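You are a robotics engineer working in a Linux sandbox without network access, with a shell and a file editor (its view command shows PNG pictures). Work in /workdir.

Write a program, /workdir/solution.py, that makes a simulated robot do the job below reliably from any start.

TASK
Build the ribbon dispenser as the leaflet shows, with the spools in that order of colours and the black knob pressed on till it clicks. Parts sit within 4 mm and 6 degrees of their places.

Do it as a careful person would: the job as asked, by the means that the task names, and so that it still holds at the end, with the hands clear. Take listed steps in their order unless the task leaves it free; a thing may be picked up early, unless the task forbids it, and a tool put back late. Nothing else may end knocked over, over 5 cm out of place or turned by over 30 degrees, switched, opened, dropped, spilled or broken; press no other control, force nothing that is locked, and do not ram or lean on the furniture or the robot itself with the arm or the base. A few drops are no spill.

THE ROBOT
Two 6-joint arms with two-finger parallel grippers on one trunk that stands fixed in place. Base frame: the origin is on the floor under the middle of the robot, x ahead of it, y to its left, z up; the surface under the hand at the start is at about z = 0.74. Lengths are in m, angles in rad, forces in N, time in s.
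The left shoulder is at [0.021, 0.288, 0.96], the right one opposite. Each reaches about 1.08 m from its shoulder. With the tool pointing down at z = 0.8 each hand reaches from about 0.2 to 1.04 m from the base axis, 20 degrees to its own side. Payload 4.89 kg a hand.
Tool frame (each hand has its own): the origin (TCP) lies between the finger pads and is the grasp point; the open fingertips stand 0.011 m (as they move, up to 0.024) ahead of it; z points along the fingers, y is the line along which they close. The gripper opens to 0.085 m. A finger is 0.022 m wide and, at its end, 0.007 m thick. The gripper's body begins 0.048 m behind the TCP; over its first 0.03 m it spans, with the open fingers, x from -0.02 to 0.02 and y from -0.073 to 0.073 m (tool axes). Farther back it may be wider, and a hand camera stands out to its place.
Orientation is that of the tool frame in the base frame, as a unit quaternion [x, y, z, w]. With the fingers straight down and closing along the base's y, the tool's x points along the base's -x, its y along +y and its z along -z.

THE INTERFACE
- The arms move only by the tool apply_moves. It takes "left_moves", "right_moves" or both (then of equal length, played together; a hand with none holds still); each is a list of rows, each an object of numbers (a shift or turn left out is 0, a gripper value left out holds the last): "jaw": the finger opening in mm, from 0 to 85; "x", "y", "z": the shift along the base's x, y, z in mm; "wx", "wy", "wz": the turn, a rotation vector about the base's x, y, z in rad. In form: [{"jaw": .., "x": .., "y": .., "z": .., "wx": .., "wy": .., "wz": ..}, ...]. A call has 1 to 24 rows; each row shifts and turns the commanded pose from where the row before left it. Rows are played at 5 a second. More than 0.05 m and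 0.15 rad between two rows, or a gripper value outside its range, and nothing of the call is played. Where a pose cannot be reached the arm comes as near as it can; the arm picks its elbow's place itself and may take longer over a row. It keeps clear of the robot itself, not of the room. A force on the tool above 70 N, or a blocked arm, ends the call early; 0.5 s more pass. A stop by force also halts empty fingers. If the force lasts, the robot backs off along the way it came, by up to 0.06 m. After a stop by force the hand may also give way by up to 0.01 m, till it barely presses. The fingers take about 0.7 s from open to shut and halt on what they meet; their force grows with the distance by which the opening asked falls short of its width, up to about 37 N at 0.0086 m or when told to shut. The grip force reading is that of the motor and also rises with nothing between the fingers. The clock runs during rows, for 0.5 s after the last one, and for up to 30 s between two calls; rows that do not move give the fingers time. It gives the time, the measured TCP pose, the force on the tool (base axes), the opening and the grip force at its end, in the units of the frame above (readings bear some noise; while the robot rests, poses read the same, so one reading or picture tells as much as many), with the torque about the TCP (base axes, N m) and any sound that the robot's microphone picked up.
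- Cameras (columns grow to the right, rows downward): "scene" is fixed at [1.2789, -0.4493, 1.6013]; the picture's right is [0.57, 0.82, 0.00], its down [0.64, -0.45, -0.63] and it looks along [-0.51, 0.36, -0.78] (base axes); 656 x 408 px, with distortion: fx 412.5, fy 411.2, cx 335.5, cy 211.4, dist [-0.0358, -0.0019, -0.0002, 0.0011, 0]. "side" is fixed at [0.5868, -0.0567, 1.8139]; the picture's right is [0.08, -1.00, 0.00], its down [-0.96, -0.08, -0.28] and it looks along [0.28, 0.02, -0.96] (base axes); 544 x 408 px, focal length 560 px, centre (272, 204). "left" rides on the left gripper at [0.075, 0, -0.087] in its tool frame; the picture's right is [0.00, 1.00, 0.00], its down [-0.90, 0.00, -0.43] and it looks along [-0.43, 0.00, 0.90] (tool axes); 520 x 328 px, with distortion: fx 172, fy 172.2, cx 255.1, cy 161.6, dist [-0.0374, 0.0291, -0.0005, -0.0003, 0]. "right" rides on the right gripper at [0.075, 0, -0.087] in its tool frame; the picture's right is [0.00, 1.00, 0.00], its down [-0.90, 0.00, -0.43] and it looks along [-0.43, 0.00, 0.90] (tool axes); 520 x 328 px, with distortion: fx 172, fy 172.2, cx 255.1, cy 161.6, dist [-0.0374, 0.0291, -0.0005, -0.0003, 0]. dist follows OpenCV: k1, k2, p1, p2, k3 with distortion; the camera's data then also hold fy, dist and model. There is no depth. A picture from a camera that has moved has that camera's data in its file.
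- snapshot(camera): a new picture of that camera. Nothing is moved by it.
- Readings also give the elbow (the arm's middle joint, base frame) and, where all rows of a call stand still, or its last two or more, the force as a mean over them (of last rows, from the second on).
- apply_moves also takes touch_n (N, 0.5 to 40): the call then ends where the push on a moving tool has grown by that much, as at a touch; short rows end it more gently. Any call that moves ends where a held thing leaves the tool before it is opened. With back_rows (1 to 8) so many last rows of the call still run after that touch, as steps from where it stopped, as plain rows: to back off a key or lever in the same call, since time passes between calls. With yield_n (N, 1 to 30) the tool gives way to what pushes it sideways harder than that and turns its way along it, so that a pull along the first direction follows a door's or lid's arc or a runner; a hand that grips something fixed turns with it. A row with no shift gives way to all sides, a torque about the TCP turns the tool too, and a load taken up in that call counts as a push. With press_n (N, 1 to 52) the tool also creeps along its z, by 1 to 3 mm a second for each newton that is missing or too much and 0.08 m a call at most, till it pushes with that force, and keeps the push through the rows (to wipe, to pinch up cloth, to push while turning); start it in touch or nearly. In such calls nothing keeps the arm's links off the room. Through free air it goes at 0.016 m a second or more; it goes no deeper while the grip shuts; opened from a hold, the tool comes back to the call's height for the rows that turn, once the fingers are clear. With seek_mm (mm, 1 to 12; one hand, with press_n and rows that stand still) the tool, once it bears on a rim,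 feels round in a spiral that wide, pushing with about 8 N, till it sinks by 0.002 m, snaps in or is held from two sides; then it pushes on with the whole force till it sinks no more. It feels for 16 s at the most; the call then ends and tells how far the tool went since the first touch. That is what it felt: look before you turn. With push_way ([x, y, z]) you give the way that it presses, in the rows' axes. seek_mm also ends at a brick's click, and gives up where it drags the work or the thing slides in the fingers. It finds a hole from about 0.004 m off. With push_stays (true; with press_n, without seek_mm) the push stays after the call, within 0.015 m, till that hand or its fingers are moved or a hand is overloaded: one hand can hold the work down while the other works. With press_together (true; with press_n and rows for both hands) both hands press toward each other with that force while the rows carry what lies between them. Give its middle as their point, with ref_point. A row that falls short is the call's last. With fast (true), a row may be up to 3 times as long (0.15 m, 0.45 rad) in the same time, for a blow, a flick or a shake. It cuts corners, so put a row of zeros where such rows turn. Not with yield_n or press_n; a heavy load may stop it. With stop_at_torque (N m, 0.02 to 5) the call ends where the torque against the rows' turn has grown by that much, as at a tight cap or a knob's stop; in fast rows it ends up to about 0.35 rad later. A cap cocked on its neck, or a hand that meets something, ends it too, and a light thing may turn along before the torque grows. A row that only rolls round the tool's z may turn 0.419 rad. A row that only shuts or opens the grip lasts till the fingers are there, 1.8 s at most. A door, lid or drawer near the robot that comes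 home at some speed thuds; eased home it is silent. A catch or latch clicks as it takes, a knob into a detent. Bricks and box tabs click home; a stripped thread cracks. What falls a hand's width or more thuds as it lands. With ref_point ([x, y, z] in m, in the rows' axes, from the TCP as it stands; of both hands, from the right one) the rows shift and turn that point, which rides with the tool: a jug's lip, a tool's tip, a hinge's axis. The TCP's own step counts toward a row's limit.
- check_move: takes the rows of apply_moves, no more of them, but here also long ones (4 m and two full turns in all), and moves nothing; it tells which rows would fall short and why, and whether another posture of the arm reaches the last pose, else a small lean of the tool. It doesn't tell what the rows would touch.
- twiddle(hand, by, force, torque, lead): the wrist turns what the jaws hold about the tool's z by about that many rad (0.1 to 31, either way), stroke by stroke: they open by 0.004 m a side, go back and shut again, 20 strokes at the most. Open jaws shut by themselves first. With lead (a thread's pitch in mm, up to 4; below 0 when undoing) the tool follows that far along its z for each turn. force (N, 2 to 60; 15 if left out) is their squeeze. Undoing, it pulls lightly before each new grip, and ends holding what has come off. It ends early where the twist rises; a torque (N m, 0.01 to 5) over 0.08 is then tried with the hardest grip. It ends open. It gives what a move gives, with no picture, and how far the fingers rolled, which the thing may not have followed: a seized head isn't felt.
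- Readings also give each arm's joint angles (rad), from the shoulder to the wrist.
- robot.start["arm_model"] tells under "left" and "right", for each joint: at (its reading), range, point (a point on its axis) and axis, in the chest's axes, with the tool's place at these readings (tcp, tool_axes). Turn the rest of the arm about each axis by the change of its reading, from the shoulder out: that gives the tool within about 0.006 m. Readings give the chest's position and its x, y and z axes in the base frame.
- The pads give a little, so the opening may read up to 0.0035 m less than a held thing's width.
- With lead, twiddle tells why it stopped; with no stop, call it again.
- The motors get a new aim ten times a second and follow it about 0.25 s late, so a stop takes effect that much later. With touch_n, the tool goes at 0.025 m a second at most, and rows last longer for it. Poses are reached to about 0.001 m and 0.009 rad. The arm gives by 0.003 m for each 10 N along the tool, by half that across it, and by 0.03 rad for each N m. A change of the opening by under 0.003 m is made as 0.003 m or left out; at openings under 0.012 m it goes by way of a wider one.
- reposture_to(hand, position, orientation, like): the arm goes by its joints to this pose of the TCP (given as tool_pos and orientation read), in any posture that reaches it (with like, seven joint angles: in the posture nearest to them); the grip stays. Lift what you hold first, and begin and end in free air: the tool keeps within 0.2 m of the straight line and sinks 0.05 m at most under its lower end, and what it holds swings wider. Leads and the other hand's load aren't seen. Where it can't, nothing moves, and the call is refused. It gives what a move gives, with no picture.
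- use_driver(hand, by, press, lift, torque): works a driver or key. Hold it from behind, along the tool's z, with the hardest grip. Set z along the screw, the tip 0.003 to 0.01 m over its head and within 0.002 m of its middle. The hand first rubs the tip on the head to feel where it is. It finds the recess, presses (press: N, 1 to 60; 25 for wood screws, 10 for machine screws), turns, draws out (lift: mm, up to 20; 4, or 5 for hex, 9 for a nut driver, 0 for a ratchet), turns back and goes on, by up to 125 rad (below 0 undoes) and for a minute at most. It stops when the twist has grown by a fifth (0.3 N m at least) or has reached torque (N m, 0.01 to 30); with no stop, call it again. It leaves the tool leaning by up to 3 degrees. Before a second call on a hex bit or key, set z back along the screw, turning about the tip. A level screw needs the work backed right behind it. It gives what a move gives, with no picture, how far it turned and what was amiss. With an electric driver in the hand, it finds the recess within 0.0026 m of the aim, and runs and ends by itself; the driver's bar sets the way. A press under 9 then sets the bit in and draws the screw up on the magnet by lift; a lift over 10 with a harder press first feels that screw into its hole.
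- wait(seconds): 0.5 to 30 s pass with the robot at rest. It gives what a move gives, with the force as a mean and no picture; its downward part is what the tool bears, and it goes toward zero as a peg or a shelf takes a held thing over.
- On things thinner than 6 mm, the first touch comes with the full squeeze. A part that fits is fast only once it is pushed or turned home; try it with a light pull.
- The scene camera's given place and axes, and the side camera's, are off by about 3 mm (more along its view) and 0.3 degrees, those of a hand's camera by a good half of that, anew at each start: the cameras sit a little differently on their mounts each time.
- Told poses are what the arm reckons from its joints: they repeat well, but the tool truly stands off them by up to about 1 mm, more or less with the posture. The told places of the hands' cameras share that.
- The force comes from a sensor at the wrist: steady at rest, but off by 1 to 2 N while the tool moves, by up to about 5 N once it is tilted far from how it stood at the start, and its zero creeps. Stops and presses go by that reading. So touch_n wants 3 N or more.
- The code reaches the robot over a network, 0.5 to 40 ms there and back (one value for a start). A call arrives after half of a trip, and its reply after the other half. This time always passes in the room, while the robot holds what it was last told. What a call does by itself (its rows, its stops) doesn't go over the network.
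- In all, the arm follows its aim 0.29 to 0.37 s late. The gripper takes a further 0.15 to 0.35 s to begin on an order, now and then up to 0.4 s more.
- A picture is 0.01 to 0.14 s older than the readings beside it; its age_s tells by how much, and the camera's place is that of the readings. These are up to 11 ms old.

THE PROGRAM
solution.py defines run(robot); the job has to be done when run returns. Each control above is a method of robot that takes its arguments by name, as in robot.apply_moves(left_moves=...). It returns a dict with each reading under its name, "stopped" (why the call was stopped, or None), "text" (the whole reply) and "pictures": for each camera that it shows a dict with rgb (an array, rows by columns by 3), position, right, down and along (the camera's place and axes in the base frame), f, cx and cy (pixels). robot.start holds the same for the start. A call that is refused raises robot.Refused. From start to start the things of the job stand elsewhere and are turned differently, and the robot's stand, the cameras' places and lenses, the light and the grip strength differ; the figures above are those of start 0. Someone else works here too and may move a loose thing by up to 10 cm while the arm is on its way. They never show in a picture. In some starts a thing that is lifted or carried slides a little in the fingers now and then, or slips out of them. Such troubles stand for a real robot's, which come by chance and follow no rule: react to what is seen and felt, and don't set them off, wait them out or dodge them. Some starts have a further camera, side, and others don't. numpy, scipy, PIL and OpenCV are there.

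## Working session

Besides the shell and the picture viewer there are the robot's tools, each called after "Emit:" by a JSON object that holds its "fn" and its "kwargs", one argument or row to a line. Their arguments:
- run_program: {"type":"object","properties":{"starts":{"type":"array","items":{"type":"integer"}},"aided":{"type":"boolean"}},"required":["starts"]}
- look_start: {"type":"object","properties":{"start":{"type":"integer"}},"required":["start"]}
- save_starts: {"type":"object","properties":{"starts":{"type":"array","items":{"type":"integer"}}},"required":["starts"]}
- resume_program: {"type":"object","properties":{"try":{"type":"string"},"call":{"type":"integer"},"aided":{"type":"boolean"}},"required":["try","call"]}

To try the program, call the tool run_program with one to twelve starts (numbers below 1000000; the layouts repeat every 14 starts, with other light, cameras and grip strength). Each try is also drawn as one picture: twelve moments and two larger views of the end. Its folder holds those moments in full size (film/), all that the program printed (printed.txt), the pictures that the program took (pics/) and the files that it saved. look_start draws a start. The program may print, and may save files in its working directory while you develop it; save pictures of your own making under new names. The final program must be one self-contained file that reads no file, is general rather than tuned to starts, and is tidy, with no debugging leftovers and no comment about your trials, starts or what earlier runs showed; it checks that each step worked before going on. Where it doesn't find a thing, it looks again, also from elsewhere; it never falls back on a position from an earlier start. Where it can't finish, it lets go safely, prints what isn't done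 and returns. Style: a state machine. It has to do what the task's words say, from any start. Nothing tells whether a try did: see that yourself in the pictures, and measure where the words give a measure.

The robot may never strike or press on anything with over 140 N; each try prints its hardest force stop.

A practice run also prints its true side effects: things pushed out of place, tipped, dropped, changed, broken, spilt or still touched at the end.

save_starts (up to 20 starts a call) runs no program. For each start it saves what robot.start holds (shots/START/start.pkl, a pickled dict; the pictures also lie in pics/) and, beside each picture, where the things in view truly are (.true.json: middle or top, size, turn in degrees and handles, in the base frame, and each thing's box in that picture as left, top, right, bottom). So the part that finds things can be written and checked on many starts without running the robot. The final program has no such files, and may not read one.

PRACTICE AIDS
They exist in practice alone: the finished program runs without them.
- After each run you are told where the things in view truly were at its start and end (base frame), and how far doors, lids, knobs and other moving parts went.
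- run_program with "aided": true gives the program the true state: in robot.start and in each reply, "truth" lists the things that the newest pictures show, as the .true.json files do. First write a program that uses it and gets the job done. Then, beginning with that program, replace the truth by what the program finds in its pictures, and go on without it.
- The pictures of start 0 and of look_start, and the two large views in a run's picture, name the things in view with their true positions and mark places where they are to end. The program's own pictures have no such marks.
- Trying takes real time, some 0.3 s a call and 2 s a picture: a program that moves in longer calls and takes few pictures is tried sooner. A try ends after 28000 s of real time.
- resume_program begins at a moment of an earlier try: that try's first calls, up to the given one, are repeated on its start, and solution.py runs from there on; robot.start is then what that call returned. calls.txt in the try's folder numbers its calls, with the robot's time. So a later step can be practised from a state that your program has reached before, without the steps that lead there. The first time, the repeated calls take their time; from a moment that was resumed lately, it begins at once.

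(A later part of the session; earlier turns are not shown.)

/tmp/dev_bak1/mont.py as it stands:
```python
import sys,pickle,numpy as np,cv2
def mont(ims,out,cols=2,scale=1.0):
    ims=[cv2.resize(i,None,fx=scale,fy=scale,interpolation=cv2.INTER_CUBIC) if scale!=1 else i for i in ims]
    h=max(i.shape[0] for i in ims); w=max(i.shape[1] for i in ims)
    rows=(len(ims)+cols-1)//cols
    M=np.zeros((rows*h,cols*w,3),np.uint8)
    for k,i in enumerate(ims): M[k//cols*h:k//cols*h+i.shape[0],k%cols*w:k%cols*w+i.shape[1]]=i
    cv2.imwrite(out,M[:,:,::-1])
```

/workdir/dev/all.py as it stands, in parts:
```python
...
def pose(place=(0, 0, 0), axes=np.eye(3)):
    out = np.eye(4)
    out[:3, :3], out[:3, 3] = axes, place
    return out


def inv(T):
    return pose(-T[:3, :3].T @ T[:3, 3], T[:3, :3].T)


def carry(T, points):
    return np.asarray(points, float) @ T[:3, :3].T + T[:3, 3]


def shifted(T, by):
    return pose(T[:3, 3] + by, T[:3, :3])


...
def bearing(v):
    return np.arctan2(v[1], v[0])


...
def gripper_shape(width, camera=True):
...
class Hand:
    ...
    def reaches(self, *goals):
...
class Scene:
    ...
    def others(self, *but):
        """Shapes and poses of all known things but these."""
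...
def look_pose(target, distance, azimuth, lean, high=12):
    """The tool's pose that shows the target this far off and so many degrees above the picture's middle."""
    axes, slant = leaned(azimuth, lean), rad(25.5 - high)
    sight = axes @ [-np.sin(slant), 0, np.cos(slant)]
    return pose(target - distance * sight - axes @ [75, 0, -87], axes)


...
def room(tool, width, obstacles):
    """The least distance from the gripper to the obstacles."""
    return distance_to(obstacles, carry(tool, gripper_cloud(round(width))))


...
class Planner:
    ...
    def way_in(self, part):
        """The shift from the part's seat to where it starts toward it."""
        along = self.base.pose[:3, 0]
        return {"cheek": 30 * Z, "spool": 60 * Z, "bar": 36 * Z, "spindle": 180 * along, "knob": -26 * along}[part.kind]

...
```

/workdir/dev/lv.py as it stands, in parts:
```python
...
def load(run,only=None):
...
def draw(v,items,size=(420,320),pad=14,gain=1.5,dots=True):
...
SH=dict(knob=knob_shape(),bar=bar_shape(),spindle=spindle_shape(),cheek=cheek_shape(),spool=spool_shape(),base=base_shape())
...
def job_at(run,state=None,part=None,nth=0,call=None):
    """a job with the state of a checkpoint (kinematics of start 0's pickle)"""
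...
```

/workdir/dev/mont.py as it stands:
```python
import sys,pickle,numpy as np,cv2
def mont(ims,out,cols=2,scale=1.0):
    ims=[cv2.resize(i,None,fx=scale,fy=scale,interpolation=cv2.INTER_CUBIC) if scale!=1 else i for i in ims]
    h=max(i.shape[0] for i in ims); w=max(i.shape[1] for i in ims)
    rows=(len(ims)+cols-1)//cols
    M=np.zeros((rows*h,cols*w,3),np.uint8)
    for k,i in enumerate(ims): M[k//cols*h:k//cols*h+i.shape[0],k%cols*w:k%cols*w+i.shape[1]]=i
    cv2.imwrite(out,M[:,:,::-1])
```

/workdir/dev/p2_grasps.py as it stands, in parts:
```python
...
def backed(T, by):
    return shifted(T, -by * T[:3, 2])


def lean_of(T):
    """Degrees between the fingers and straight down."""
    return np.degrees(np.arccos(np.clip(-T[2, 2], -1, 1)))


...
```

```bash
cd /workdir/dev; cat lv.py; for s in 133 137 143; do echo == $s; grep -n -B8 -A3 "no place to watch" ../runs/024_start$s/notes.txt | cut -c1-200; done
```

```text
"""load a run's log as views of the current code"""
import pickle,sys
sys.path.insert(0,"/workdir/dev")
exec(open('/workdir/dev/all.py').read())
from mont import mont
np.set_printoptions(precision=1,suppress=True,linewidth=200)
def load(run,only=None):
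    L=pickle.load(open('/workdir/runs/%s/log.pkl'%run,'rb')); V=[]
    for k,l in enumerate(L):
        if only is not None and k not in only: V.append(None); continue
        if 'rgb' not in l['pic']: l['pic']['rgb']=np.memmap('/workdir/runs/%s/rgb.bin'%run,np.uint8,'r').reshape(-1,328,520,3)[k]
        r=l['read']; bl=[]
        for h in('left','right'):
            T=pose(np.array(r[h+'_tool_pos'])*1e3,Rotation.from_quat(r[h+'_orientation']).as_matrix())
            bl.append((gripper_shape(round(r[h+'_grip_width']*1e3),h!=l['cam']),T))
            if h==l['cam']: tool=T
        v=View(l['pic'],l.get('mount'),bl); v.tool=tool; v.log=l; V.append(v)
    return V
def draw(v,items,size=(420,320),pad=14,gain=1.5,dots=True):
    pts=[v.pixels(carry(T,v.visible_edges(s,T)[0])) for s,T in items]; a=np.vstack(pts)
    if not len(a): return cv2.resize(v.rgb,size)
    x0,y0=np.maximum(a.min(0)-pad,0).astype(int); x1,y1=(a.max(0)+pad).astype(int)
    im=(255*np.clip(v.rgb[y0:y1,x0:x1]/255.,0,1)**(1/gain)).astype(np.uint8)
    zoom=min(size[0]/im.shape[1],size[1]/im.shape[0])
    im=cv2.resize(im,None,fx=zoom,fy=zoom,interpolation=cv2.INTER_CUBIC)
    if dots:
      for p in a: cv2.circle(im,tuple(np.round(((p-[x0,y0]+.5)*zoom-.5)*16).astype(int)),12,(0,255,255),-1,cv2.LINE_AA,4)
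    return im
SH=dict(knob=knob_shape(),bar=bar_shape(),spindle=spindle_shape(),cheek=cheek_shape(),spool=spool_shape(),base=base_shape())
def fits(v):
    return [(s,T) for n,T,cam in v.log.get('fits',[]) for k,s in SH.items() if k in n]
def truth_of(V):
    tr={}
    for v in filter(None,V):
        for t in v.log.get('truth') or []: tr.setdefault(t['name']+(str(round(t['centre'][1]*50)) if 'cheek' in t['name'] else ''),t)
    return tr
def true_pose(t):
    c=np.array(t['centre'])*1e3; n=t['name']; R=turn(Z*rad(t.get('yaw',0)))
    if n=='dispenser base': return 'base',pose((c[0],c[1],760),R)
    if 'satin' in n: return 'spool',pose(c)
    if 'cheek' in n: return 'cheek',pose(c-17*Z,R)
    if n=='spindle': return 'spindle',pose(c,frame_zy(-R[:,1],Z))
    if 'guide' in n: return 'bar',pose(c,frame_zy(R[:,1],Z))
    if 'knob' in n: return 'knob',pose(c)
    return n,pose(c,R)
VERBOSE=[0]
def note(*a):
    if VERBOSE[0]: print(*[('s%.2f w%.2f t%.1f n%d %s'%(x.share,x.weakest,getattr(x,'tint',-1),x.count,x.pose[:3,3]) if isinstance(x,Fit) else '' if isinstance(x,(View,np.ndarray)) else x) for x in a])
class Fake:
    class Refused(Exception): pass
def job_at(run,state=None,part=None,nth=0,call=None):
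    """a job with the state of a checkpoint (kinematics of start 0's pickle)"""
    import glob
    n=int(run.split('start')[1])%14; r=Fake(); r.start=pickle.load(open('/workdir/shots/%d/start.pkl'%n,'rb')); job=Job(r); s=job.scene
    c=[c for c in pickle.load(open('/workdir/runs/%s/ckpt.pkl'%run,'rb')) if state in(None,c['state']) and part in(None,c['part']) and call in(None,c['call'])][nth]
    s.free=None if c['free'] is None else c['free'].astype(np.float32); s.clicked=c['clicked']; job.part=s.things[c['part']]
    for t,d in zip(s.things,c['things']): t.__dict__.update(d)
    for h,d in zip(job.hands,c['hands']): h.__dict__.update(d); h.held=None if d['held'] is None else s.things[d['held']]
    return job
== 133
489-1016/251 choose fit right
490-1048/251 guide bar s0.87 w0.58 n209 at [735.5 -14.3 782.8] v196 d [ 0.3 -0.1 -0.1] [-0.2  0.  -0.1]
491-1049/251 guide bar s0.87 w0.65 n419 at [735.7 -14.4 782.8] v197 d [ 0.2 -0.1  0.1] [0.2 0.  0.1]
492-1050/251    settle [ 2.2 -0.2  0.3]
493-1051/251    settle [1.4 0.5 0.1]
494-1052/251    settle [-0.3 -0.   0.2]
495-1055/251 closed guide bar 11.6 [ 1.1  0.1 -0.6] [-0.1  0.2  0.7] lean 45
496-1056/251 == FIT guide bar #665
497:1058/251 TROUBLE the left hand has no place to watch from
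498-1058/251 == RECOVER guide bar #666
499-1072/252 == SURVEY guide bar #673
500-1089/254 confirm base s0.65 w0.52 t0.9 n3066 at [765.3  -0.6 758.3] v204 d [ 0.4 -0.1 -0.4] [-0.6  0.1 -0.1]
== 137
478-1008/241 choose fit right
479-1040/242 guide bar s0.66 w0.58 n162 at [ 733.  -160.4  766.3] v193 d [-0.1  0.6  0.1] [ 1.   0.  -0.1]
480-1042/242 guide bar s0.66 w0.61 n323 at [ 733.4 -160.7  766.3] v194 d [ 0.4 -0.3  0. ] [ 0.5  0.  -0.2]
481-1043/242    settle [ 1.1  1.2 -0.3]
482-1044/242    settle [ 0.4  0.8 -0.4]
483-1045/242    settle [ 0.7 -0.2 -0.3]
484-1048/242 closed guide bar 11.7 [-0.4  0.1  0.8] [0.4 0.2 0. ] lean 5
485-1049/242 == FIT guide bar #652
486:1052/242 TROUBLE the left hand has no place to watch from
487-1052/242 == RECOVER guide bar #653
488-1067/243 == SURVEY guide bar #660
489-1084/245 confirm base s0.64 w0.45 t0.9 n2967 at [763.2 -37.5 759.1] v201 d [ 0.1 -0.5 -0.5] [-1.1  0.1 -0.2]
== 143
559-1321/263 confirm guide bar s0.70 w0.60 t1.0 n531 at [ 727.6 -346.8  754.3] v242 d [0.8 0.8 1.3] [-0.3 -6.3  0.1]
560-1321/263 == TAKE guide bar #788
561-1321/263 choose fit right
562-1324/263 guide bar s0.56 w0.50 n142 at [ 726.8 -346.8  754.3] v243 d [-0.8 -0.1 -0. ] [1.9 0.2 0.6]
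563-1326/263 guide bar s0.60 w0.58 n293 at [ 727.2 -347.2  754.2] v244 d [ 0.4 -0.3 -0.1] [ 0.3  0.  -0.1]
564-1326/263    settle [-0.6  0.3 -0.4]
565-1330/263 closed guide bar 11.6 [-0.2 -0.4  1.3] [ 0.8 -0.5 -0.5] lean 1
566-1331/263 == FIT guide bar #796
567:1335/263 TROUBLE the left hand has no place to watch from
568-1335/263 == RECOVER guide bar #797
569-1350/264 == SURVEY guide bar #804
570-1366/266 confirm base s0.62 w0.57 t0.8 n3442 at [ 766.4 -100.4  760.5] v251 d [-0.9  0.9  0.2] [0.3 0.2 0.1]
```

```bash
cd /workdir/dev; grep -n "spindle\|==\|TROUBLE" ../runs/024_start138/notes.txt | cut -c1-220 | tail -70
```

```text
223:464/96 == FIT spool 2 #301
239:482/97 == CHECK spool 2 #318
246:482/99 == NEXT spool 2 #320
247:482/99 == INSPECT spool 3 #320
251:496/102 == TAKE spool 3 #327
261:512/103 == HAND_OVER spool 3 #339
267:533/104 == FIT spool 3 #351
284:554/106 == CHECK spool 3 #369
292:554/108 == NEXT spool 3 #371
293:554/108 == INSPECT spool 4 #371
295:566/109 == TAKE spool 4 #378
304:578/109 == HAND_OVER spool 4 #389
309:593/110 == FIT spool 4 #399
323:614/115 == CHECK spool 4 #414
332:614/117 == NEXT spool 4 #416
333:614/117 == INSPECT spool 5 #416
335:627/118 == TAKE spool 5 #423
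343:639/119 == HAND_OVER spool 5 #433
347:654/120 == FIT spool 5 #442
368:684/124 == CHECK spool 5 #464
378:684/126 == NEXT spool 5 #466
379:684/126 == INSPECT spindle #466
382:696/127 confirm spindle s0.83 w0.58 t1.0 n636 at [ 775.3 -261.2  758.3] v148 d [-0.2  0.1  0. ] [-0.2  2.7 -0.1]
383:696/127 == TAKE spindle #473
385:699/127 spindle s0.96 w0.92 n236 at [ 775.5 -260.9  758.2] v149 d [ 0.2  0.3 -0. ] [ 2.3  0.  -0.1]
386:701/127 spindle s0.84 w0.64 n411 at [ 775.2 -260.8  758.2] v150 d [-0.2  0.   0. ] [-0.6 -0.   0. ]
388:705/127 closed spindle 23.2 [0.6 0.2 1.4] [0.2 0.1 1. ] lean 2
389:706/127 == FIT spindle #481
392:712/129 held spindle s0.68 w0.64 t1.0 n248 at [ 783.1 -191.1  785.6] v152 d [-0.3 -3.4  0.7] [-1.7 -0.  -0.3]
401:720/131 held spindle s0.64 w0.60 t1.0 n234 at [ 785.3 -184.6  786.2] v154 d [ 0.1 -0.3  0.3] [-0.4 -0.1 -0.3]
407:757/131 == CHECK spindle #510
410:757/134 == AUDIT spindle #512
412:771/136 == NEXT spindle #519
413:771/136 == INSPECT knob #519
416:782/145 == TAKE knob #525
424:804/147 == LAY_DOWN knob #535
425:814/148 == INSPECT knob #540
428:821/154 == TAKE knob #546
436:843/155 == FIT knob #557
439:847/155 TROUBLE left hand: the knob has slipped out
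440:847/155 == RECOVER knob #559
441:851/155 == SURVEY knob #561
446:870/166 == AUDIT knob #576
448:888/167 confirm spindle s0.72 w0.45 t1.0 n89 at [779.5 -12.9 786.9] v179 d [-1.7 -0.4  4.3] [0.8 0.1 0.5]
449:888/167 == NEXT knob #582
450:888/167 == INSPECT spindle #582
452:899/168 confirm spindle s0.59 w0.37 t1.0 n86 at [779.7 -13.4 788.3] v182 d [ 0.2 -0.5  1.3] [-2.2 -0.1 -0.5]
453:899/212 TROUBLE the spindle is not where it was
454:899/212 == RECOVER spindle #588
455:932/212 == SURVEY spindle #589
459:953/232 == NEXT spindle #604
460:953/232 == INSPECT spindle #604
462:978/232 confirm spindle s0.65 w0.50 t1.0 n84 at [781.9 -13.3 788.3] v192 d [ 0.7 -0.8  5.6] [ 2.  -0.  -0.6]
463:978/272 TROUBLE the spindle is not where it was
464:978/272 == RECOVER spindle #610
465:1012/272 == SURVEY spindle #611
467:1028/274 confirm spindle s0.76 w0.67 t1.0 n91 at [780.1 -11.7 783.9] v199 d [-1.1  0.8  1.2] [-0.2 -0.  -0.1]
470:1028/275 == AUDIT spindle #626
472:1039/277 == NEXT spindle #632
473:1039/277 == INSPECT knob #632
476:1048/284 == TAKE knob #638
484:1072/284 == FIT knob #649
509:1116/289 == CHECK knob #680
512:1116/292 == NEXT knob #682
513:1116/292 == INSPECT guide bar #682
515:1130/292 == TAKE guide bar #689
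522:1141/293 == FIT guide bar #698
540:1164/296 == CHECK guide bar #718
544:1164/298 == NEXT guide bar #720
545:1164/298 == FINISH guide bar #720
```

```bash
cd /workdir/dev; sed -n 400,472p ../runs/024_start138/notes.txt | cut -c1-200; cat > /tmp/a1.py <<'E'
from lv import *
V=load('024_start138',only=range(176,200))
ims=[]
for k in (177,178,179,180,181,182,190,191,192):
    v=V[k]
    f=[(s,T) for n,T,cam in V[{177:179,178:179,180:182,181:182,190:192,191:192}.get(k,k)].log.get('fits',[]) for kk,s in SH.items() if kk in n and kk=='spindle']
    if f: ims.append(draw(v,f[:1]))
mont(ims,'/tmp/a1.png',3)
E
cat mont.py; ./py /tmp/a1.py; cat p5_find.py
```

```text
720/130 base s0.69 w0.65 n1505 at [765.8 -10.1 758.2] v154 d [-0.8  1.8  0.8] [0.2 0.3 0.1]
720/131 held spindle s0.64 w0.60 t1.0 n234 at [ 785.3 -184.6  786.2] v154 d [ 0.1 -0.3  0.3] [-0.4 -0.1 -0.3]
722/131    settle [-1.5 -0.   0.8]
723/131    settle [ 0.1 -0.   1. ]
724/131    settle [ 0.  -0.   0.1]
738/131 push 6 -3.1 [-2.   3.1  1.3] [ 0.  -0.4  0.3]
754/131 push 6 -0.4 [-0.6  0.4  0.7] [ 0.2 -0.5  0.6]
757/131 == CHECK spindle #510
757/132 base s0.79 w0.74 n1072 at [764.  -11.9 757.3] v155 d [-2.7 -0.1  0. ] [-0.1 -0.2  0.3]
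757/134 base s0.41 w0.34 n387 at [762.7 -16.  756.2] v156 d [-1.3 -4.1 -1.1] [ 0.1  0.1 -0.9]
757/134 == AUDIT spindle #512
771/136 confirm base s0.65 w0.59 t0.9 n4212 at [763.9 -12.1 756.7] v159 d [-0.1 -0.2 -0.7] [ 0.3  0.8 -0.2]
771/136 == NEXT spindle #519
771/136 == INSPECT knob #519
782/136 confirm knob s0.74 w0.62 t1.0 n395 at [ 833.  -325.1  753.3] v162 d [ 0.2  0.3 -0.4] [-0.9  1.1  0. ]
782/145   found knob s0.74 w0.62 t1.0 n395 at [ 833.  -325.1  753.3] v162
782/145 == TAKE knob #525
782/147 choose lay down right
795/147 knob s0.72 w0.63 n122 at [ 832.8 -325.   753.3] v163 d [-0.2  0.1  0. ] [ 0.2 -0.1 -0.1]
797/147 knob s0.74 w0.71 n258 at [ 832.4 -324.9  753.3] v164 d [-0.4  0.2 -0. ] [-0.3  0.3  0.1]
798/147    settle [1.7 0.6 0.7]
798/147    settle [1.  0.2 0.8]
799/147    settle [-0.6  0.1 -0.5]
802/147 closed knob 24.9 [0.9 1.3 3.6] [-0.5 -0.3 -0.5] lean 3
804/147 == LAY_DOWN knob #535
814/148 == INSPECT knob #540
821/148 confirm knob s0.76 w0.66 t1.0 n402 at [874.1 -62.6 748.5] v167 d [-0.2  0.8  0.2] [1.2 2.  0. ]
821/154   found knob s0.76 w0.66 t1.0 n408 at [874.  -62.6 748.5] v167
821/154 == TAKE knob #546
821/154 choose fit left
835/155 knob s0.90 w0.84 n164 at [874.1 -64.3 748.5] v168 d [ 0.1 -1.7 -0. ] [-0.7 -0.5  0.2]
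836/155 knob s0.91 w0.86 n327 at [874.1 -64.3 748.4] v169 d [-0.  -0.  -0.1] [-0.2 -0.3  0.1]
837/155    settle [2.8 2.9 1.5]
838/155    settle [1.5 0.9 0.5]
838/155    settle [0.8 0.1 0.4]
842/155 closed knob 24.9 [-0.1  0.5  0. ] [-0.3 -1.  -0.1] lean 24
843/155 == FIT knob #557
843/155    ! ['heard: thud']
847/155 DROP knob 4 [848.5 -29.4 835.4]
847/155 TROUBLE left hand: the knob has slipped out
847/155 == RECOVER knob #559
851/155 == SURVEY knob #561
870/157 confirm base s0.60 w0.44 t0.8 n3096 at [762.4 -13.2 757.3] v176 d [-1.5 -1.1  0.6] [-0.4 -0.4  0. ]
870/157 confirm knob s0.00 w0.00 t0.2 n0 at [848.5 -29.4 835.4] v175 d [0. 0. 0.] [0. 0. 0.]
870/157 confirm guide bar s0.65 w0.57 t1.0 n338 at [ 720.8 -264.2  758.7] v176 d [-0.4 -2.8  0.8] [  2.7 -10.5   0.3]
870/165   found knob s0.70 w0.36 t1.0 n722 at [860.3 -49.2 749.7] v176
870/166 == AUDIT knob #576
888/167 confirm base s0.66 w0.62 t0.9 n4221 at [763.9 -12.5 756.5] v179 d [ 1.5  0.7 -0.8] [0.3 1.  0. ]
888/167 confirm spindle s0.72 w0.45 t1.0 n89 at [779.5 -12.9 786.9] v179 d [-1.7 -0.4  4.3] [0.8 0.1 0.5]
888/167 == NEXT knob #582
888/167 == INSPECT spindle #582
899/168 confirm knob s0.86 w0.84 t1.0 n413 at [862.4 -47.7 748.2] v182 d [ 2.   1.5 -1.4] [-2.4 -0.2 -0.3]
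899/168 confirm spindle s0.59 w0.37 t1.0 n86 at [779.7 -13.4 788.3] v182 d [ 0.2 -0.5  1.3] [-2.2 -0.1 -0.5]
899/212 TROUBLE the spindle is not where it was
899/212 == RECOVER spindle #588
932/212 == SURVEY spindle #589
953/215 confirm base s0.60 w0.42 t0.7 n3146 at [762.4 -13.4 758.1] v189 d [-1.5 -0.8  1.6] [-0.5 -0.8 -0.3]
953/215 confirm knob s0.85 w0.77 t1.0 n479 at [859.8 -49.1 752.2] v189 d [-2.5 -1.4  4. ] [-2.2  0.   2.1]
953/215 confirm guide bar s0.64 w0.60 t1.0 n332 at [ 721.9 -264.4  756.8] v189 d [ 1.1 -0.2 -1.9] [ -0.9 -11.9  -0.6]
953/232 == NEXT spindle #604
953/232 == INSPECT spindle #604
978/232 confirm knob s0.70 w0.46 t1.0 n337 at [864.1 -46.8 745.9] v192 d [ 4.2  2.2 -6.4] [ 3.4 -1.6 -0.1]
978/232 confirm spindle s0.65 w0.50 t1.0 n84 at [781.9 -13.3 788.3] v192 d [ 0.7 -0.8  5.6] [ 2.  -0.  -0.6]
978/272 TROUBLE the spindle is not where it was
978/272 == RECOVER spindle #610
1012/272 == SURVEY spindle #611
1028/274 confirm base s0.59 w0.54 t0.9 n3075 at [763.1 -12.8 755.7] v199 d [ 0.7  0.6 -2.4] [-0.6 -0.2  0.1]
1028/274 confirm spindle s0.76 w0.67 t1.0 n91 at [780.1 -11.7 783.9] v199 d [-1.1  0.8  1.2] [-0.2 -0.  -0.1]
1028/274 confirm knob s0.87 w0.78 t1.0 n479 at [861.9 -47.1 747.5] v199 d [-2.1 -0.2  1.6] [-0.8  0.9  0.1]
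1028/275 confirm guide bar s0.72 w0.64 t1.0 n545 at [ 721.9 -265.   756.9] v199 d [ 0.  -0.6  0.2] [-0.9 -7.1 -0.8]
1028/275 == AUDIT spindle #626
1039/277 confirm base s0.68 w0.58 t0.8 n4335 at [764.  -12.5 756.9] v202 d [0.8 0.3 1.2] [1.2 0.5 0.3]
1039/277 == NEXT spindle #632
import sys,pickle,numpy as np,cv2
def mont(ims,out,cols=2,scale=1.0):
    ims=[cv2.resize(i,None,fx=scale,fy=scale,interpolation=cv2.INTER_CUBIC) if scale!=1 else i for i in ims]
    h=max(i.shape[0] for i in ims); w=max(i.shape[1] for i in ims)
    rows=(len(ims)+cols-1)//cols
    M=np.zeros((rows*h,cols*w,3),np.uint8)
    for k,i in enumerate(ims): M[k//cols*h:k//cols*h+i.shape[0],k%cols*w:k%cols*w+i.shape[1]]=i
    cv2.imwrite(out,M[:,:,::-1])
# ---------------------------------------------------------------- finding things

SIGHT_RANGE = 480.0       # farther than this a hand camera shows too little


def looks_like(kind, colour):
    """Which of the colours (as in View.colour) a thing of this kind can have."""
    red, blue, light = np.moveaxis(colour, -1, 0)
    vivid, hue = np.hypot(red, blue), np.degrees(np.arctan2(-blue, red))
    if kind == "table":
        return (vivid < 0.11) & (light > -0.42)
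    if kind == "knob":
        return (vivid < 0.22) & (light < -0.3)
    if kind == "spool":
        pale_pink = (vivid > 0.13) & (hue > -75) & (hue < 0) & (light > -0.3)
        return pale_pink | ((vivid > 0.27) & ((hue < 25) | (hue > 71)))
    if kind in ("leaflet", "vivid"):
        return vivid > 0.17
    return (vivid > 0.16) & (hue > 28) & (hue < (100 if kind == "bar" else 78))


def stances(kind, shape, anyhow):
    """The poses, over the origin, in which a thing may lie: as it rests on a flat top, or else leaning anyhow."""
    def slopes(*degrees):
        return [turn(Y * rad(angle)) @ Z for angle in degrees]
    ups, step, supports = {
        "base": ([Z], 3, (0,)),
        "leaflet": ([Z], 2, (0,)),
        "cheek": ([Z, X, -X, Y, -Y, -Z], 6, (0, BOARD)),
        "spool": (slopes(0, 12, 90), 15, (0, BOARD)),
        "knob": (slopes(0, 20, 90, 180), 20, (0, BOARD)),
        "spindle": (slopes(89), 3, (0, BOARD + 1)),
        "bar": (slopes(90), 3, (0, BOARD, 11))}[kind]
    if anyhow and kind not in ("base", "leaflet"):
        ups, step, supports = {
            "cheek": (spread_directions(110), 12, (0, BOARD, 20)),
            "spool": (slopes(*range(0, 91, 15)), 15, (0, 6, 13, 21, 29, 38, 47, 56, 66)),
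            "knob": (slopes(*range(0, 181, 30)), 30, (0, 6, 13, 20, 28)),
            "spindle": (slopes(*range(62, 120, 4)), 4, (0, BOARD, 20, 60)),
            "bar": (slopes(*range(62, 91, 4)), 4, (0, BOARD, 20, 35, 55, 72))}[kind]
    poses = []
    for up in ups:
        upright = frame_zy(up, Y if abs(up[1]) < 0.9 else Z).T
        symmetric = kind in ("spool", "knob") and abs(up[2]) > 0.999
        for yaw in (0,) if symmetric else range(-130, -49, step) if kind == "leaflet" else range(0, 360, step):
            T = pose(axes=turn(Z * rad(yaw)) @ upright)
            T = shifted(T, -carry(T, shape.marks.mean(0)) * [1, 1, 0] - shape.lowest(T) * Z)
            poses += [shifted(T, (TABLE + support) * Z) for support in supports]
    return np.array(poses)


def likely_places(kind, poses, shape, views, others):
    """The places over which, at the height of some pose, most of the views show the kind's colour."""
    step = 3 if kind in ("knob", "spindle", "bar") else 4
    nearest, farthest = (900, 1300) if kind == "leaflet" else (table_front(views) + 50 * (kind == "base"), 1150)
    places = np.array(list(product(range(nearest, farthest, step), range(-680, 600, step), (0,))), float)
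    span, least = {"spool": (46, 0.3), "base": (30, 0.6), "leaflet": (30, 0.3)}.get(kind, (8, 0.7))
    masks = [cv2.blur(looks_like("vivid" if kind == "base" else kind, view.colour).astype(np.float32),
                      (int(span * view.focal[0] / (view.camera[2, 3] - TABLE)) | 1,) * 2) for view in views]
    likely = np.zeros(len(places), bool)
    for height in 8 * np.unique(((poses[:, 2, :3] @ shape.marks.mean(0) + poses[:, 2, 3]) / 8).round()):
        points, votes = places + height * Z, np.zeros((3, len(places)))
        for view, mask in zip(views, masks):
            looks = view.under(view.clear, points) * (np.linalg.norm(points - view.camera[:3, 3], axis=1) < SIGHT_RANGE)
            vote = looks * np.stack([view.under(mask, points) > least, looks, looks])
            tinted = np.flatnonzero(vote[0])
            vote[:2, tinted[view.hidden(points[tinted], others, 0)]] = 0
            votes += vote
        likely |= (votes[0] > 0.6 * votes[1]) & (votes[2] > (kind not in ("base", "leaflet")))
    return places[likely]


def evidence(kind, view, others):
    """The view's edge maps, less the edges of known things, and a map of the kind's colour, in one flat array."""
    known = np.zeros(view.rgb.shape[:2], np.uint8)
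    for shape, T in others:
        column, row = view.pixels(carry(T, view.visible_edges(shape, T)[0])).round().astype(int).T
        known[row, column] = 1
    known = cv2.dilate(known, cv2.getStructuringElement(cv2.MORPH_ELLIPSE, (5, 5)))
    colour = (3 * looks_like(kind, view.colour) - 2.4) * view.clear
    return np.float32([*np.where(known, np.minimum(view.edges, 0), view.edges), colour]).ravel()


def guesses(kind, shape, views, others, poses, places):
    """Tries all poses at all places, and yields those in free space that the nearest views favour most."""
    maps, found, told = {view: evidence(kind, view, others) for view in views}, [], []
    for tile in np.unique(places // 40, axis=0):
        spots = places[(places // 40 == tile).all(1)]
        nearest = sorted(views, key=lambda view: np.linalg.norm(view.camera[:3, 3] - spots[0] - TABLE * Z))[:4]
        for batch in np.array_split(poses, 1 + len(poses) // 400):
            scores = sum(template_scores(shape, batch, spots, view, maps[view]) for view in nearest)
            for k in np.argsort(-scores.max(0))[:12]:
                found.append((scores[:, k].max(), shifted(batch[k], spots[scores[:, k].argmax()])))
    for score, T in sorted(found, key=lambda entry: -entry[0]):
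        if score > 0 and not any(alike(kind, T, other) for other in told) and not overlaps(shape, T, others):
            told.append(T)
            yield T


def alike(kind, A, B):
    along = A[:3, 2] @ B[:3, 2]
    turned = (gap(A, B)[1] > 0.45 if kind in ("base", "cheek", "leaflet")
              else (abs(along) if kind in ("spool", "bar") else along) < 0.9)
    return gap(A, B)[0] < (25 if kind in ("spindle", "bar", "base", "leaflet") else 10) and not turned


def template_scores(shape, poses, spots, view, maps):
    """What one view says for each of the poses, shifted to each of the spots (which lie close together)."""
    middle, eye = spots.mean(0), view.camera[:3, 3]
    axes, origins = poses[:, :3, :3], poses[:, :3, 3] + middle
    if not view.inside(view.pixels(origins[:1] + axes[0] @ shape.marks.mean(0)), -30)[0]:
        return np.zeros((len(spots), len(poses)), np.float32)
    aspect = (np.einsum("nij,ni->nj", axes, eye - origins) @ SIGHTS.T).argmax(1)
    points, ways = (local[aspect] @ axes.swapaxes(1, 2) for local in shape.aspects)
    points = np.hstack([points, shape.marks @ axes.swapaxes(1, 2)]) + origins[:, None]
    at = view.pixels(points)
    along = view.pixels(points[:, :ways.shape[1]] + ways) - at[:, :ways.shape[1]]
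    layer = np.full(at.shape[:2], 8, np.int32)
    layer[:, :ways.shape[1]] = (np.arctan2(along[..., 1], along[..., 0]) * 8 / np.pi).round() % 8
    linear = np.float32([at + 0.5, view.pixels(points + X) - at, view.pixels(points + Y) - at]).reshape(3, -1, 2)
    offsets = np.float32(np.c_[np.ones(len(spots)), (spots - middle)[:, :2]])
    height, width = view.rgb.shape[:2]
    column, row = (np.clip(offsets @ linear[..., k], 0, size - 1).astype(np.int32)
                   for k, size in enumerate((width, height)))
    scores = maps.take((layer.ravel() * height + row) * width + column).reshape(len(spots), *layer.shape).sum(2)
    return scores * min(1, 330 / np.linalg.norm(eye - origins[0])) ** 2


def colours_at(points, views, others=()):
    """The colours that the views show at these points."""
    return np.vstack([view.at(view.colour, points)[view.shows(points) & ~view.hidden(points, others)]
                      for view in views])


def tint(kind, colours):
    """About what share of the colours suit the kind."""
    return (looks_like(kind, colours).sum() + 2) / (len(colours) + 2)


class Sighting(Fit):
    """A fit of a thing of some kind near a guess, judged also by its colour."""

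    def __init__(self, kind, shape, guess, views, others, reaches):
        views = [view for view in views if gap(view.camera, guess)[0] < SIGHT_RANGE + shape.radius] or views
        slack = (5, 5, 1, .004, .004, .06) if kind in ("base", "leaflet") else (5, 5, 3, .1, .1, .1)
        super().__init__(shape, guess, views, slack, reaches, others)
        colours = colours_at(carry(self.pose, shape.marks), views, others)
        fitting = looks_like(kind, colours)
        self.colour = np.median(colours[fitting, :2], 0) if fitting.any() else None
        self.tint = tint(kind, colours)
        self.merit = (self.count - 0.4 * self.tried) * self.tint
        share, weakest = {"leaflet": (0.4, 0.22), "bar": (0.42, 0.3)}.get(kind, (0.5, 0.3))
        self.sound = self.count > 50 and self.share > share and self.weakest > weakest and self.tint > 0.5
        self.sure = self.sound and self.share > 0.66 and self.weakest > 0.55
        self.views=views
        self.middle = carry(self.pose, shape.marks.mean(0))


def search(kind, shape, views, others, count, around=None, radius=25):
    """So many sightings of things of this kind apart from the known others: lying as usual, anywhere in the
    views, or leaning anyhow, within the radius around some points."""
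    poses = stances(kind, shape, around is not None)
    places = likely_places(kind, poses, shape, views, others)
    if around is not None:
        apart = np.linalg.norm(places[:, None, :2] - np.reshape(around, (-1, 3))[:, :2], axis=2)
        places = places[(apart < radius).any(1)]
    reaches = (3, 2, 1.5) if around is None and kind != "base" else (5, 3, 2, 1.5)
    return [Sighting(kind, shape, T, views, others, reaches)
            for T in islice(guesses(kind, shape, views, others, poses, places), count)]


def second_looks(kind, shape, sightings, views, others):
    """Sightings that the best of these is easily mistaken for: the knob turned about, all else a little aside."""
    if not sightings:
        return []
    T = max(sightings, key=lambda sighting: sighting.merit).pose
    if kind == "knob":
        poses = [pose(T[:3, 3], frame_zy(axis, Y)) for axis in spread_directions(40)]
    else:
        poses = [T @ pose((way * x, way * y, 0), turn(way * yaw * Z)) for way in (1, -1)
                 for x, y, yaw in ((PITCH, 0, 0), (8, 0, 0), (0, 5, 0), (0, 10, 0), (0, 0, 0.04))]
    return [Sighting(kind, shape, guess, views, others, (4, 3, 2, 1.5)) for guess in poses]


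def distinct(shape, sightings, others):
    """The sound sightings that claim no space of a surer one or of a known thing."""
    chosen = []
    for sighting in sorted(sightings, key=lambda sighting: -sighting.merit):
        if sighting.sound and not overlaps(shape, sighting.pose, others + [(shape, s.pose) for s in chosen]):
            chosen.append(sighting)
    return chosen


def overlaps(shape, T, others):
    points = carry(T, shape.marks)
    return any(other.distance(carry(inv(at), points)) < -1 for other, at in others
               if gap(T, at)[0] < shape.radius + other.radius)


def table_front(views):
    """The x up to which the views show the wooden floor instead of the table."""
    def floor_at(x):
        colours = colours_at(np.array([(x, y, TABLE) for y in range(-500, 500, 10)]), views)
        return len(colours) > 20 and looks_like("floor", colours).mean() > 0.6
    return max(filter(floor_at, range(570, 660, 6)), default=570)


def table_end(view):
    """The y at which the table ends at the wall on the right: the top brightens there, and the floor begins."""
    ys, evidence = np.arange(-800, -480, 2), 0
    for xs, z, aside, channel in ((range(650, 800, 6), TABLE, 0, 2), (range(150, 380, 10), 0, -7, 0)):
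        lines = [np.array([(x, y + aside, z) for x in xs], float) for y in ys]
        profile = np.array([np.median(view.at(view.colour, line)[view.shows(line), channel])
                            if view.shows(line).sum() > 2 else np.nan for line in lines])
        evidence = evidence + np.nan_to_num(profile[6:] - profile[:-6]).clip(0, 0.25)
    return float(ys[3 + evidence.argmax()])
```

```bash
cd /workdir/dev; cat > /tmp/a2.py <<'E'
from lv import *
for run,call in (('024_start133',665),('024_start137',652),('024_start143',796)):
    job=job_at(run,call=call); s=job.scene; plan=job.plan
    hand=job.right if job.right.held else job.left
    part=hand.held
    seat,way=plan.seat(hand),plan.way_in(part)
    print(run,hand.name,'grip',inv(hand.grip)[:3,3],'lean',lean_of(seat),'seat in base',(inv(job.base.pose)@seat)[:3].round(2).tolist(), 'base',job.base.pose[:3,3])
    busy=[shifted(seat,k*way) for k in (0,.5,1)]+[backed(seat,45)]
    h=hand.other; point=part.seat[:3,3]+20*Z
    az=np.degrees(bearing(job.base.pose[:3,1]))-h.side*45
    obstacles=[(gripper_shape(round(hand.width)+10),T) for T in busy]
    for distance,lean,swing in ((240, 30, 0), (245, 38, 0), (260, 44, 0), (260, 44, -15), (260, 44, 15),(300, 48, 0),(260,44,-30),(260,44,30),(300,48,-30),(300,48,30),(330,50,0),(330,50,-30),(330,50,30),(360,52,0)):
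        tool=look_pose(carry(job.base.pose,point),distance,az+swing,lean,3)
        print('  ',distance,lean,swing,h.reaches(tool),'%.0f %.0f'%(room(tool,85,obstacles),room(tool,85,s.others())))
E
./py /tmp/a2.py; cat p2_grasps.py
```

```text
# ---------------------------------------------------------------- ways to hold the parts

def pinch(tips, way, closing, width):
    """The tool's pose with the fingertips, shut to this width, on either side of that point."""
    return pose(np.asarray(tips) - unit(way) * tip_ahead(width), frame_zy(way, closing))


def backed(T, by):
    return shifted(T, -by * T[:3, 2])


def lean_of(T):
    """Degrees between the fingers and straight down."""
    return np.degrees(np.arccos(np.clip(-T[2, 2], -1, 1)))


class Grasp:
    """Tool poses in a part's frame: one, or for a round part the same one all around its axis."""

    def __init__(self, cost, tool, width, turns=1):
        self.cost, self.width, self.opening = cost, width, width + 16
        self.tools = [pose(axes=turn(Z * 2 * np.pi * k / turns)) @ tool for k in range(turns)]

    def narrowed(self):
        """The same with the fingers opened less, for tight places."""
        twin = copy(self)
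        twin.opening -= 8
        return twin


def round_grasps(width, ends, table):
    """Across a barrel. A row of the table: cost, degrees between fingers and axis, and where the
    fingertips' leading corner is along the axis and beyond it."""
    for end, (cost, tilt, lead, beyond), side in product(ends, table, (1, -1)):
        cos, sin = np.cos(rad(tilt)), np.sin(rad(tilt))
        tips = end * lead * Z + beyond * X + 11 * (cos * X - end * sin * Z)
        if tilt or side > 0:
            yield Grasp(cost, pinch(tips, end * cos * Z + sin * X, side * Y, width), width, 24)


def base_grasps():
    """Over the cradle's rails, or over its two middle dividers."""
    holds = [(0, 0, Y, 48), (8, 40, Y, 48), (8, -40, Y, 48), (15, 0, X, PITCH + 3)]
    grasps = []
    for (cost, x, closing, width), side, lean in product(holds, (1, -1), rad(range(-40, 41, 10))):
        tips = (x, AXLE[1], 1.5 + 11 * abs(np.sin(lean)))
        grasps.append(Grasp(cost, pinch(tips, turn(closing * lean) @ -Z, side * closing, width), width))
    return grasps


def cheek_grasps():
    grasps = []
    for side, angle in product((1, -1), range(0, 360, 12)):
        way = turn(X * rad(angle)) @ -Z
        for cost, y, z in ((0, 6, 21), (8, -13, 13), (8, 31, 15)):
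            grasps.append(Grasp(cost + 10 * (side > 0), pinch((0, y, z), way, side * X, 12), 12))
    for side, face, lean, (cost, depth) in product((1, -1), (1, -1), (0, 14, -14, 27, -27), ((0, 4.2), (25, 0.5))):
        tips = (face * (depth - 11 * abs(np.sin(rad(lean)))), 12, 17.2)
        grasps.append(Grasp(cost + abs(lean) / 2, pinch(tips, turn(Z * rad(lean)) @ X * face, side * Z, 62.4), 62.4))
    return grasps


def spool_grasps():
    ends = [(cost, tilt, lead, beyond) for cost, lead in ((0, 8), (3, 3))
            for tilt, beyond in ((0, -11), (12, -7), (25, -5), (42, -2))]
    return list(round_grasps(52, (1, -1), ends + [(0, 90, 11, 9), (1, 90, 9.3, 9), (6, 65, 10, 3)]))


def spindle_grasps():
    head = [(0, 90, -79.6, 8), (4, 90, -79.6, 4.5), (6, 72, -79.6, 4)]
    shaft = [(0, 90, 0, 4), (3, 90, 45, 4), (6, 90, 70, 4), (6, 90, -35, 4), (8, 65, 0, -2)]
    return list(round_grasps(24, (-1,), head)) + list(round_grasps(12, (-1,), shaft))


def bar_grasps():
    return list(round_grasps(12, (1, -1), [(0, 90, 11, 5.5), (4, 70, 11, -0.5), (8, 90, 48, 5.5), (10, 55, 11, -5.5)]))


def knob_grasps():
    ends = [(cost, tilt, lead, beyond) for cost, lead in ((0, 7.8), (12, 2.5))
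            for tilt, beyond in ((0, -11), (12, -7), (25, -5), (45, -5.5))]
    return list(round_grasps(25, (1, -1), ends + [(0, 65, 7.5, 2), (0, 90, 7, 8), (4, 90, 7, 4)]))Traceback (most recent call last):
  File "/tmp/a2.py", line 6, in <module>
    seat,way=plan.seat(hand),plan.way_in(part)
             ~~~~~~~~~^^^^^^
  File "<string>", line 1391, in seat
lv.Trouble: the guide bar sits badly in the hand
```

```bash
cd /workdir/dev; cat p4_hand.py; cat dev_hooks.py
```

```text
# ---------------------------------------------------------------- the arms

class Trouble(Exception):
    """A step did not come off; the state machine looks again and retries."""


class Hand:
    """One arm: its readings, its kinematics and its moves."""

    def __init__(self, rig, name):
        self.rig, self.name = rig, name
        start = rig.reading
        model, real = start["arm_model"][name], [0, 1, 3, 4, 5, 6]
        chest = pose(np.array(start["chest position"]) * 1e3, np.array(start["chest axes"]).T)
        self.rest = np.array(model["at"])[real]
        self.limits = np.array(model["range"])[real]
        self.pivots = carry(chest, np.array(model["point"])[real] * 1e3)
        self.axes = np.array([unit(chest[:3, :3] @ a) for a in np.array(model["axis"])[real]])
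        tool_axes = Rotation.from_matrix(np.array(model["tool_axes"]).T).as_matrix()
        self.rest_tool = chest @ pose(np.array(model["tcp"]) * 1e3, tool_axes)
        self.side = np.sign(self.pivots[0, 1])
        self.mount = np.eye(4)
        self.aim = self.tool
        self.pressed = False      # after a press the aim lies somewhat off the tool, till it moves freely again
        self.held = self.grip = self.other = None
        self.slipped = False
        self.wall = -np.inf       # the y that no part of the arm may pass

    @property
    def tool(self):
        reading = self.rig.reading
        return pose(np.array(reading[self.name + "_tool_pos"]) * 1e3,
                    Rotation.from_quat(reading[self.name + "_orientation"]).as_matrix())

    @property
    def width(self):
        return self.rig.reading[self.name + "_grip_width"] * 1e3

    @property
    def force(self):
        return np.array(self.rig.reading[self.name + "_contact_force"])

    def outward(self, point):
        """The level direction from the shoulder to the point."""
        return heading(bearing(point - self.pivots[0]))

    def forward(self, joints):
        """The tool's pose, and each joint's point and axis, at these angles."""
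        T, points, axes = np.eye(4), [], []
        for point, axis, angle in zip(self.pivots, self.axes, joints - self.rest):
            points.append(carry(T, point))
            axes.append(T[:3, :3] @ axis)
            R = turn(axis * angle)
            T = T @ pose(point - R @ point, R)
        return T @ self.rest_tool, np.array(points), np.array(axes)

    def solve(self, goal):
        """Joint angles for the pose in the arm's usual posture, and whether they reach it."""
        joints = self.rest.copy()
        for _ in range(40):
            T, points, axes = self.forward(joints)
            miss = np.r_[(goal[:3, 3] - T[:3, 3]) / 300, turn_of(goal @ inv(T))]
            if np.abs(miss).max() < 1e-4:
                break
            roll = miss[3:] @ axes[5]
            if abs(roll) > 0.5:
                joints[5] += roll
                continue
            J = np.hstack([np.cross(axes, T[:3, 3] - points) / 300, axes]).T
            step = J.T @ np.linalg.solve(J @ J.T + 1e-4 * np.eye(6), miss)
            joints += step * min(1, 0.4 / np.abs(step).max())
            joints[2], joints[4] = max(joints[2], 0.05), np.clip(joints[4], 0.05, 3.0)
        joints[5] = wrap(joints[5])
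        return joints, np.abs(miss).max() < 1e-3

    def reaches(self, *goals):
        for goal in goals:
            joints, solved = self.solve(goal)
            inside = (joints > self.limits[:, 0] + 0.15).all() and (joints < self.limits[:, 1] - 0.15).all()
            rightmost = min(self.forward(joints)[1][2:, 1].min() - 55, carry(goal, gripper_cloud(85))[:, 1].min())
            if not (solved and inside and rightmost > self.wall and joints[2] > 0.3 and 0.25 < joints[4] < 2.8):
                return False
        return True

    def play(self, rows, **options):
        """Plays rows, and tells why they were stopped, if they were."""
        self.rig.call("apply_moves", **{self.name + "_moves": rows}, **options)
        stopped = self.rig.reading["stopped"]
        if "out of reach" in self.rig.reading["text"]:
            stopped = "out of reach"
        if self.held and (self.width < 5 or "left the tool" in (stopped or "")):
            stopped, self.slipped = "the %s has slipped out" % self.held.name, True
        if stopped or "press_n" in options:
            self.aim, self.pressed = self.tool, not stopped
            return stopped
        for row in rows:
            shift, spin = ([row.get(k, 0.0) for k in keys] for keys in ("xyz", ("wx", "wy", "wz")))
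            self.aim = pose(self.aim[:3, 3] + shift, turn(spin) @ self.aim[:3, :3])
        return None

    def rows_to(self, goal, step):
        """A straight line for the tool; its turn follows the joints, so that the wrist stays in its range."""
        first, last = self.solve(self.aim)[0], self.solve(goal)[0]
        by_joints = gap(self.aim, goal)[1] > 0.5 or abs(last[5] - first[5]) > 1
        spin = turn_of(goal @ inv(self.aim))
        count = max(1, int(np.ceil(max(gap(self.aim, goal)[0] / step, np.linalg.norm(spin) / 0.14))))
        while True:
            shares = np.arange(1, count) / count
            between = [self.forward(first + s * (last - first))[0][:3, :3] if by_joints
                       else turn(s * spin) @ self.aim[:3, :3] for s in shares]
            chain = [self.aim[:3, :3]] + between + [goal[:3, :3]]
            spins = [turn_of(b @ a.T) for a, b in zip(chain, chain[1:])]
            if max(map(np.linalg.norm, spins)) < 0.145:
                break
            count += 1
            if count > 90:
                raise Trouble("no way for the %s hand to turn" % self.name)
        shift = (goal[:3, 3] - self.aim[:3, 3]) / count
        return [dict(zip(("x", "y", "z", "wx", "wy", "wz"), map(float, np.r_[shift, w]))) for w in spins]

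    def go(self, *goals, step=40, jaw=None, touch=None):
        """Moves through the poses. With touch (N) it tells whether something stopped it; else a stop is trouble."""
        rows, start = [], self.aim
        try:
            for goal in goals:
                rows += self.rows_to(goal, step)
                self.aim = goal
        finally:
            self.aim = start
        if jaw is not None:
            rows[0]["jaw"] = float(jaw)
        for first in range(0, len(rows), 24):
            stopped = self.play(rows[first:first + 24], **({"touch_n": touch} if touch else {}))
            if stopped and touch and "as much as was asked" in stopped:
                return True
            if stopped:
                raise Trouble("%s hand: %s" % (self.name, stopped))
        if self.pressed and np.linalg.norm(self.force) < 3:
            self.aim, self.pressed = self.tool, False
        return False

    def settle(self, goal, point=(0, 0, 0), axes=(1, 1, 1), within=0.3):
        """Trims a move in free air until, along these axes, this point of the tool is where the goal has it."""
        for _ in range(6):
            miss = (carry(goal, point) - carry(self.tool, point)) * axes
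            note("   settle", miss)
            if np.linalg.norm(miss) < within:
                break
            self.go(shifted(self.aim, 0.6 * miss))

    def jaw(self, width):
        self.play([{"jaw": float(width)}])

# ---- development hooks
import pickle,time,traceback
np.set_printoptions(precision=1,suppress=True,linewidth=200)
LOG=[]; NOTES=[]; RIG=[]
def extra(reading): return [l for l in reading['text'].split('\n') if not l.startswith(('t:','stops so far','left_','right_','chest','left joints','right joints'))]
def note(*a):
    out=['%.0f/%.0f'%(RIG[0].reading['t'],time.process_time())] if RIG else []
    fit=None
    for x in a:
        if isinstance(x,Fit): fit=x; out.append('s%.2f w%.2f%s n%d at %s'%(x.share,x.weakest,' t%.1f'%x.tint if hasattr(x,'tint') else '',x.count,x.pose[:3,3]))
        elif isinstance(x,View):
            out.append('v%d'%getattr(x,'index',-1))
            if fit is not None and hasattr(x,'index'): LOG[x.index].setdefault('fits',[]).append((a[0],fit.pose,x.camera))
        elif isinstance(x,np.ndarray) and x.shape==(4,4) and fit is not None: out.append('d %s %s'%(fit.pose[:3,3]-x[:3,3],np.degrees(turn_of(fit.pose@inv(x)))))
        else: out.append(str(x))
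    if a[0]=='==': checkpoint(JOB[0],a[1]); out.append('#%d'%CALLS[0])
    NOTES.append(' '.join(out))
    if a[0]=='TROUBLE': print(NOTES[-1][:110])
_view=Rig.view; _init=Rig.__init__
class Tap:
    def __init__(s,robot): s.r=robot; s.start=robot.start; s.Refused=robot.Refused; s.last=None
    def __getattr__(s,k):
        f=getattr(s.r,k)
        def g(**a):
            CALLS[0]+=1; s.last=f(**a)
            if k!='snapshot':
                e=extra(s.last)
                if e and not all('as much as was asked' in l for l in e): note('   !',[l[:200] for l in e])
            return s.last
        return g
def view_(s,hand):
    v=_view(s,hand); v.index=len(LOG); o=s.robot.last
    LOG.append(dict(tag='',cam=hand.name,pic={k:x for k,x in o['pictures'][hand.name].items() if k!='rgb'},read={k:x for k,x in s.reading.items() if k not in('pictures','truth','arm_model')},truth=o.get('truth'),mount=v.mount.copy()))
    with open('rgb.bin','ab') as f: f.write(v.rgb.tobytes())
    return v
def init_(s,robot): _init(s,Tap(robot)); RIG[:]=[s]
Rig.view=view_; Rig.__init__=init_
def dump():
    pickle.dump(LOG,open('log.pkl','wb')); pickle.dump(CK,open('ckpt.pkl','wb')); open('notes.txt','w').write('\n'.join(NOTES)+'\n')
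def from_truth(job,truth):
    ch=[]
    for t in truth:
        c=np.array(t['centre'])*1e3; n=t['name']; R=turn(Z*rad(t.get('yaw',0)))
        if n=='dispenser base': job.base.pose=pose((c[0],c[1],760),R)
        if 'spool' in n and 'board' not in n: [p for p in job.spools if p.name.split()[0]==n.split()[0]][0].pose=pose(c)
        if 'cheek' in n: ch.append(pose(c-19*Z,R))
        if n=='spindle': job.spindle.pose=pose(c,frame_zy(-R[:,1],Z))
        if 'guide' in n: job.bar.pose=pose(c,frame_zy(R[:,1],Z))
        if 'knob' in n: job.knob.pose=pose(c)
    for p,T in zip(job.cheeks,ch): p.pose=T
CK=[]; CALLS=[0]
def checkpoint(job,state):
    s=job.scene; ix=lambda p: None if p is None else s.things.index(p)
    CK.append(pickle.loads(pickle.dumps(dict(call=CALLS[0],state=state,part=ix(job.part),hand=job.hand and job.hand.name,calibrated=job.calibrated,clicked=s.clicked,free=None if s.free is None else s.free.astype(np.float16),
        things=[{k:getattr(t,k) for k in('pose','last_pose','colour','fitted','misses','times_laid')} for t in s.things],
        hands=[dict(mount=h.mount,aim=h.aim,grip=h.grip,wall=h.wall,held=ix(h.held)) for h in job.hands]))))
def restore(job,c):
    s=job.scene
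    job.part=s.things[c['part']]; job.calibrated=c['calibrated']; s.clicked=c['clicked']; s.free=None if c['free'] is None else c['free'].astype(np.float32)
    job.hand={'left':job.left,'right':job.right}.get(c['hand'])
    for t,d in zip(s.things,c['things']): t.__dict__.update(d)
    for h,d in zip(job.hands,c['hands']):
        h.__dict__.update(d); h.held=None if d['held'] is None else s.things[d['held']]
    CALLS[0]=c['call']
    job.start=lambda: State[c['state']]
def resume(job,run,call):
    restore(job,[c for c in pickle.load(open('/workdir/runs/%s/ckpt.pkl'%run,'rb')) if c['call']==call][-1])
_jinit=Job.__init__; JOB=[]
def jinit(s,robot): _jinit(s,robot); JOB[:]=[s]
Job.__init__=jinit
```

```bash
cd /workdir/dev; sed -i 's/    part=hand.held/    part=hand.held; job.rig.reading=dict(job.rig.reading); job.rig.reading[hand.name+"_grip_width"]=.0116/' /tmp/a2.py; ./py /tmp/a2.py
```

```text
024_start133 right grip [13.  13.  37.1] lean 18.205591948874282 seat in base [[1.0, -0.0, 0.0, -37.13], [-0.0, -0.95, 0.32, -35.11], [0.0, -0.32, -0.95, 35.36]] base [764.9  -0.5 758.7]
   240 30 0 True -25 99
   245 38 0 True -9 99
   260 44 0 True 4 99
   260 44 -15 True 15 99
   260 44 15 True 11 99
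   300 48 0 True 23 99
   260 44 -30 True 16 99
   260 44 30 True 15 99
   300 48 -30 True 58 99
   300 48 30 True 29 99
   330 50 0 True 43 99
   330 50 -30 True 89 99
   330 50 30 True 40 99
   360 52 0 True 66 99
024_start137 right grip [ 0.  19.9  7.3] lean 26.695978547513064 seat in base [[0.94, -0.0, 0.35, -7.3], [-0.11, -0.95, 0.3, -35.49], [0.33, -0.32, -0.89, 36.84]] base [763.2 -37.  759.6]
   240 30 0 True -36 99
   245 38 0 True -24 99
   260 44 0 True -1 99
   260 44 -15 True -2 99
   260 44 15 True 2 99
   300 48 0 True 20 99
   260 44 -30 True 2 99
   260 44 30 True 4 99
   300 48 -30 True 39 99
   300 48 30 True 16 99
   330 50 0 True 32 99
   330 50 -30 True 65 99
   330 50 30 True 37 99
   360 52 0 True 46 99
024_start143 right grip [ 0.  19.5 36.2] lean 18.29667528185124 seat in base [[1.0, 0.0, -0.0, -36.16], [0.0, -0.95, 0.31, -35.22], [-0.0, -0.31, -0.95, 36.57]] base [ 767.3 -101.3  760.3]
   240 30 0 True -25 99
   245 38 0 True -10 99
   260 44 0 True 4 99
   260 44 -15 True 15 99
   260 44 15 True 11 99
   300 48 0 True 25 99
   260 44 -30 True 17 99
   260 44 30 True 15 99
   300 48 -30 True 59 99
   300 48 30 True 30 99
   330 50 0 True 44 99
   330 50 -30 True 90 99
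   330 50 30 True 41 99
   360 52 0 True 67 99
```

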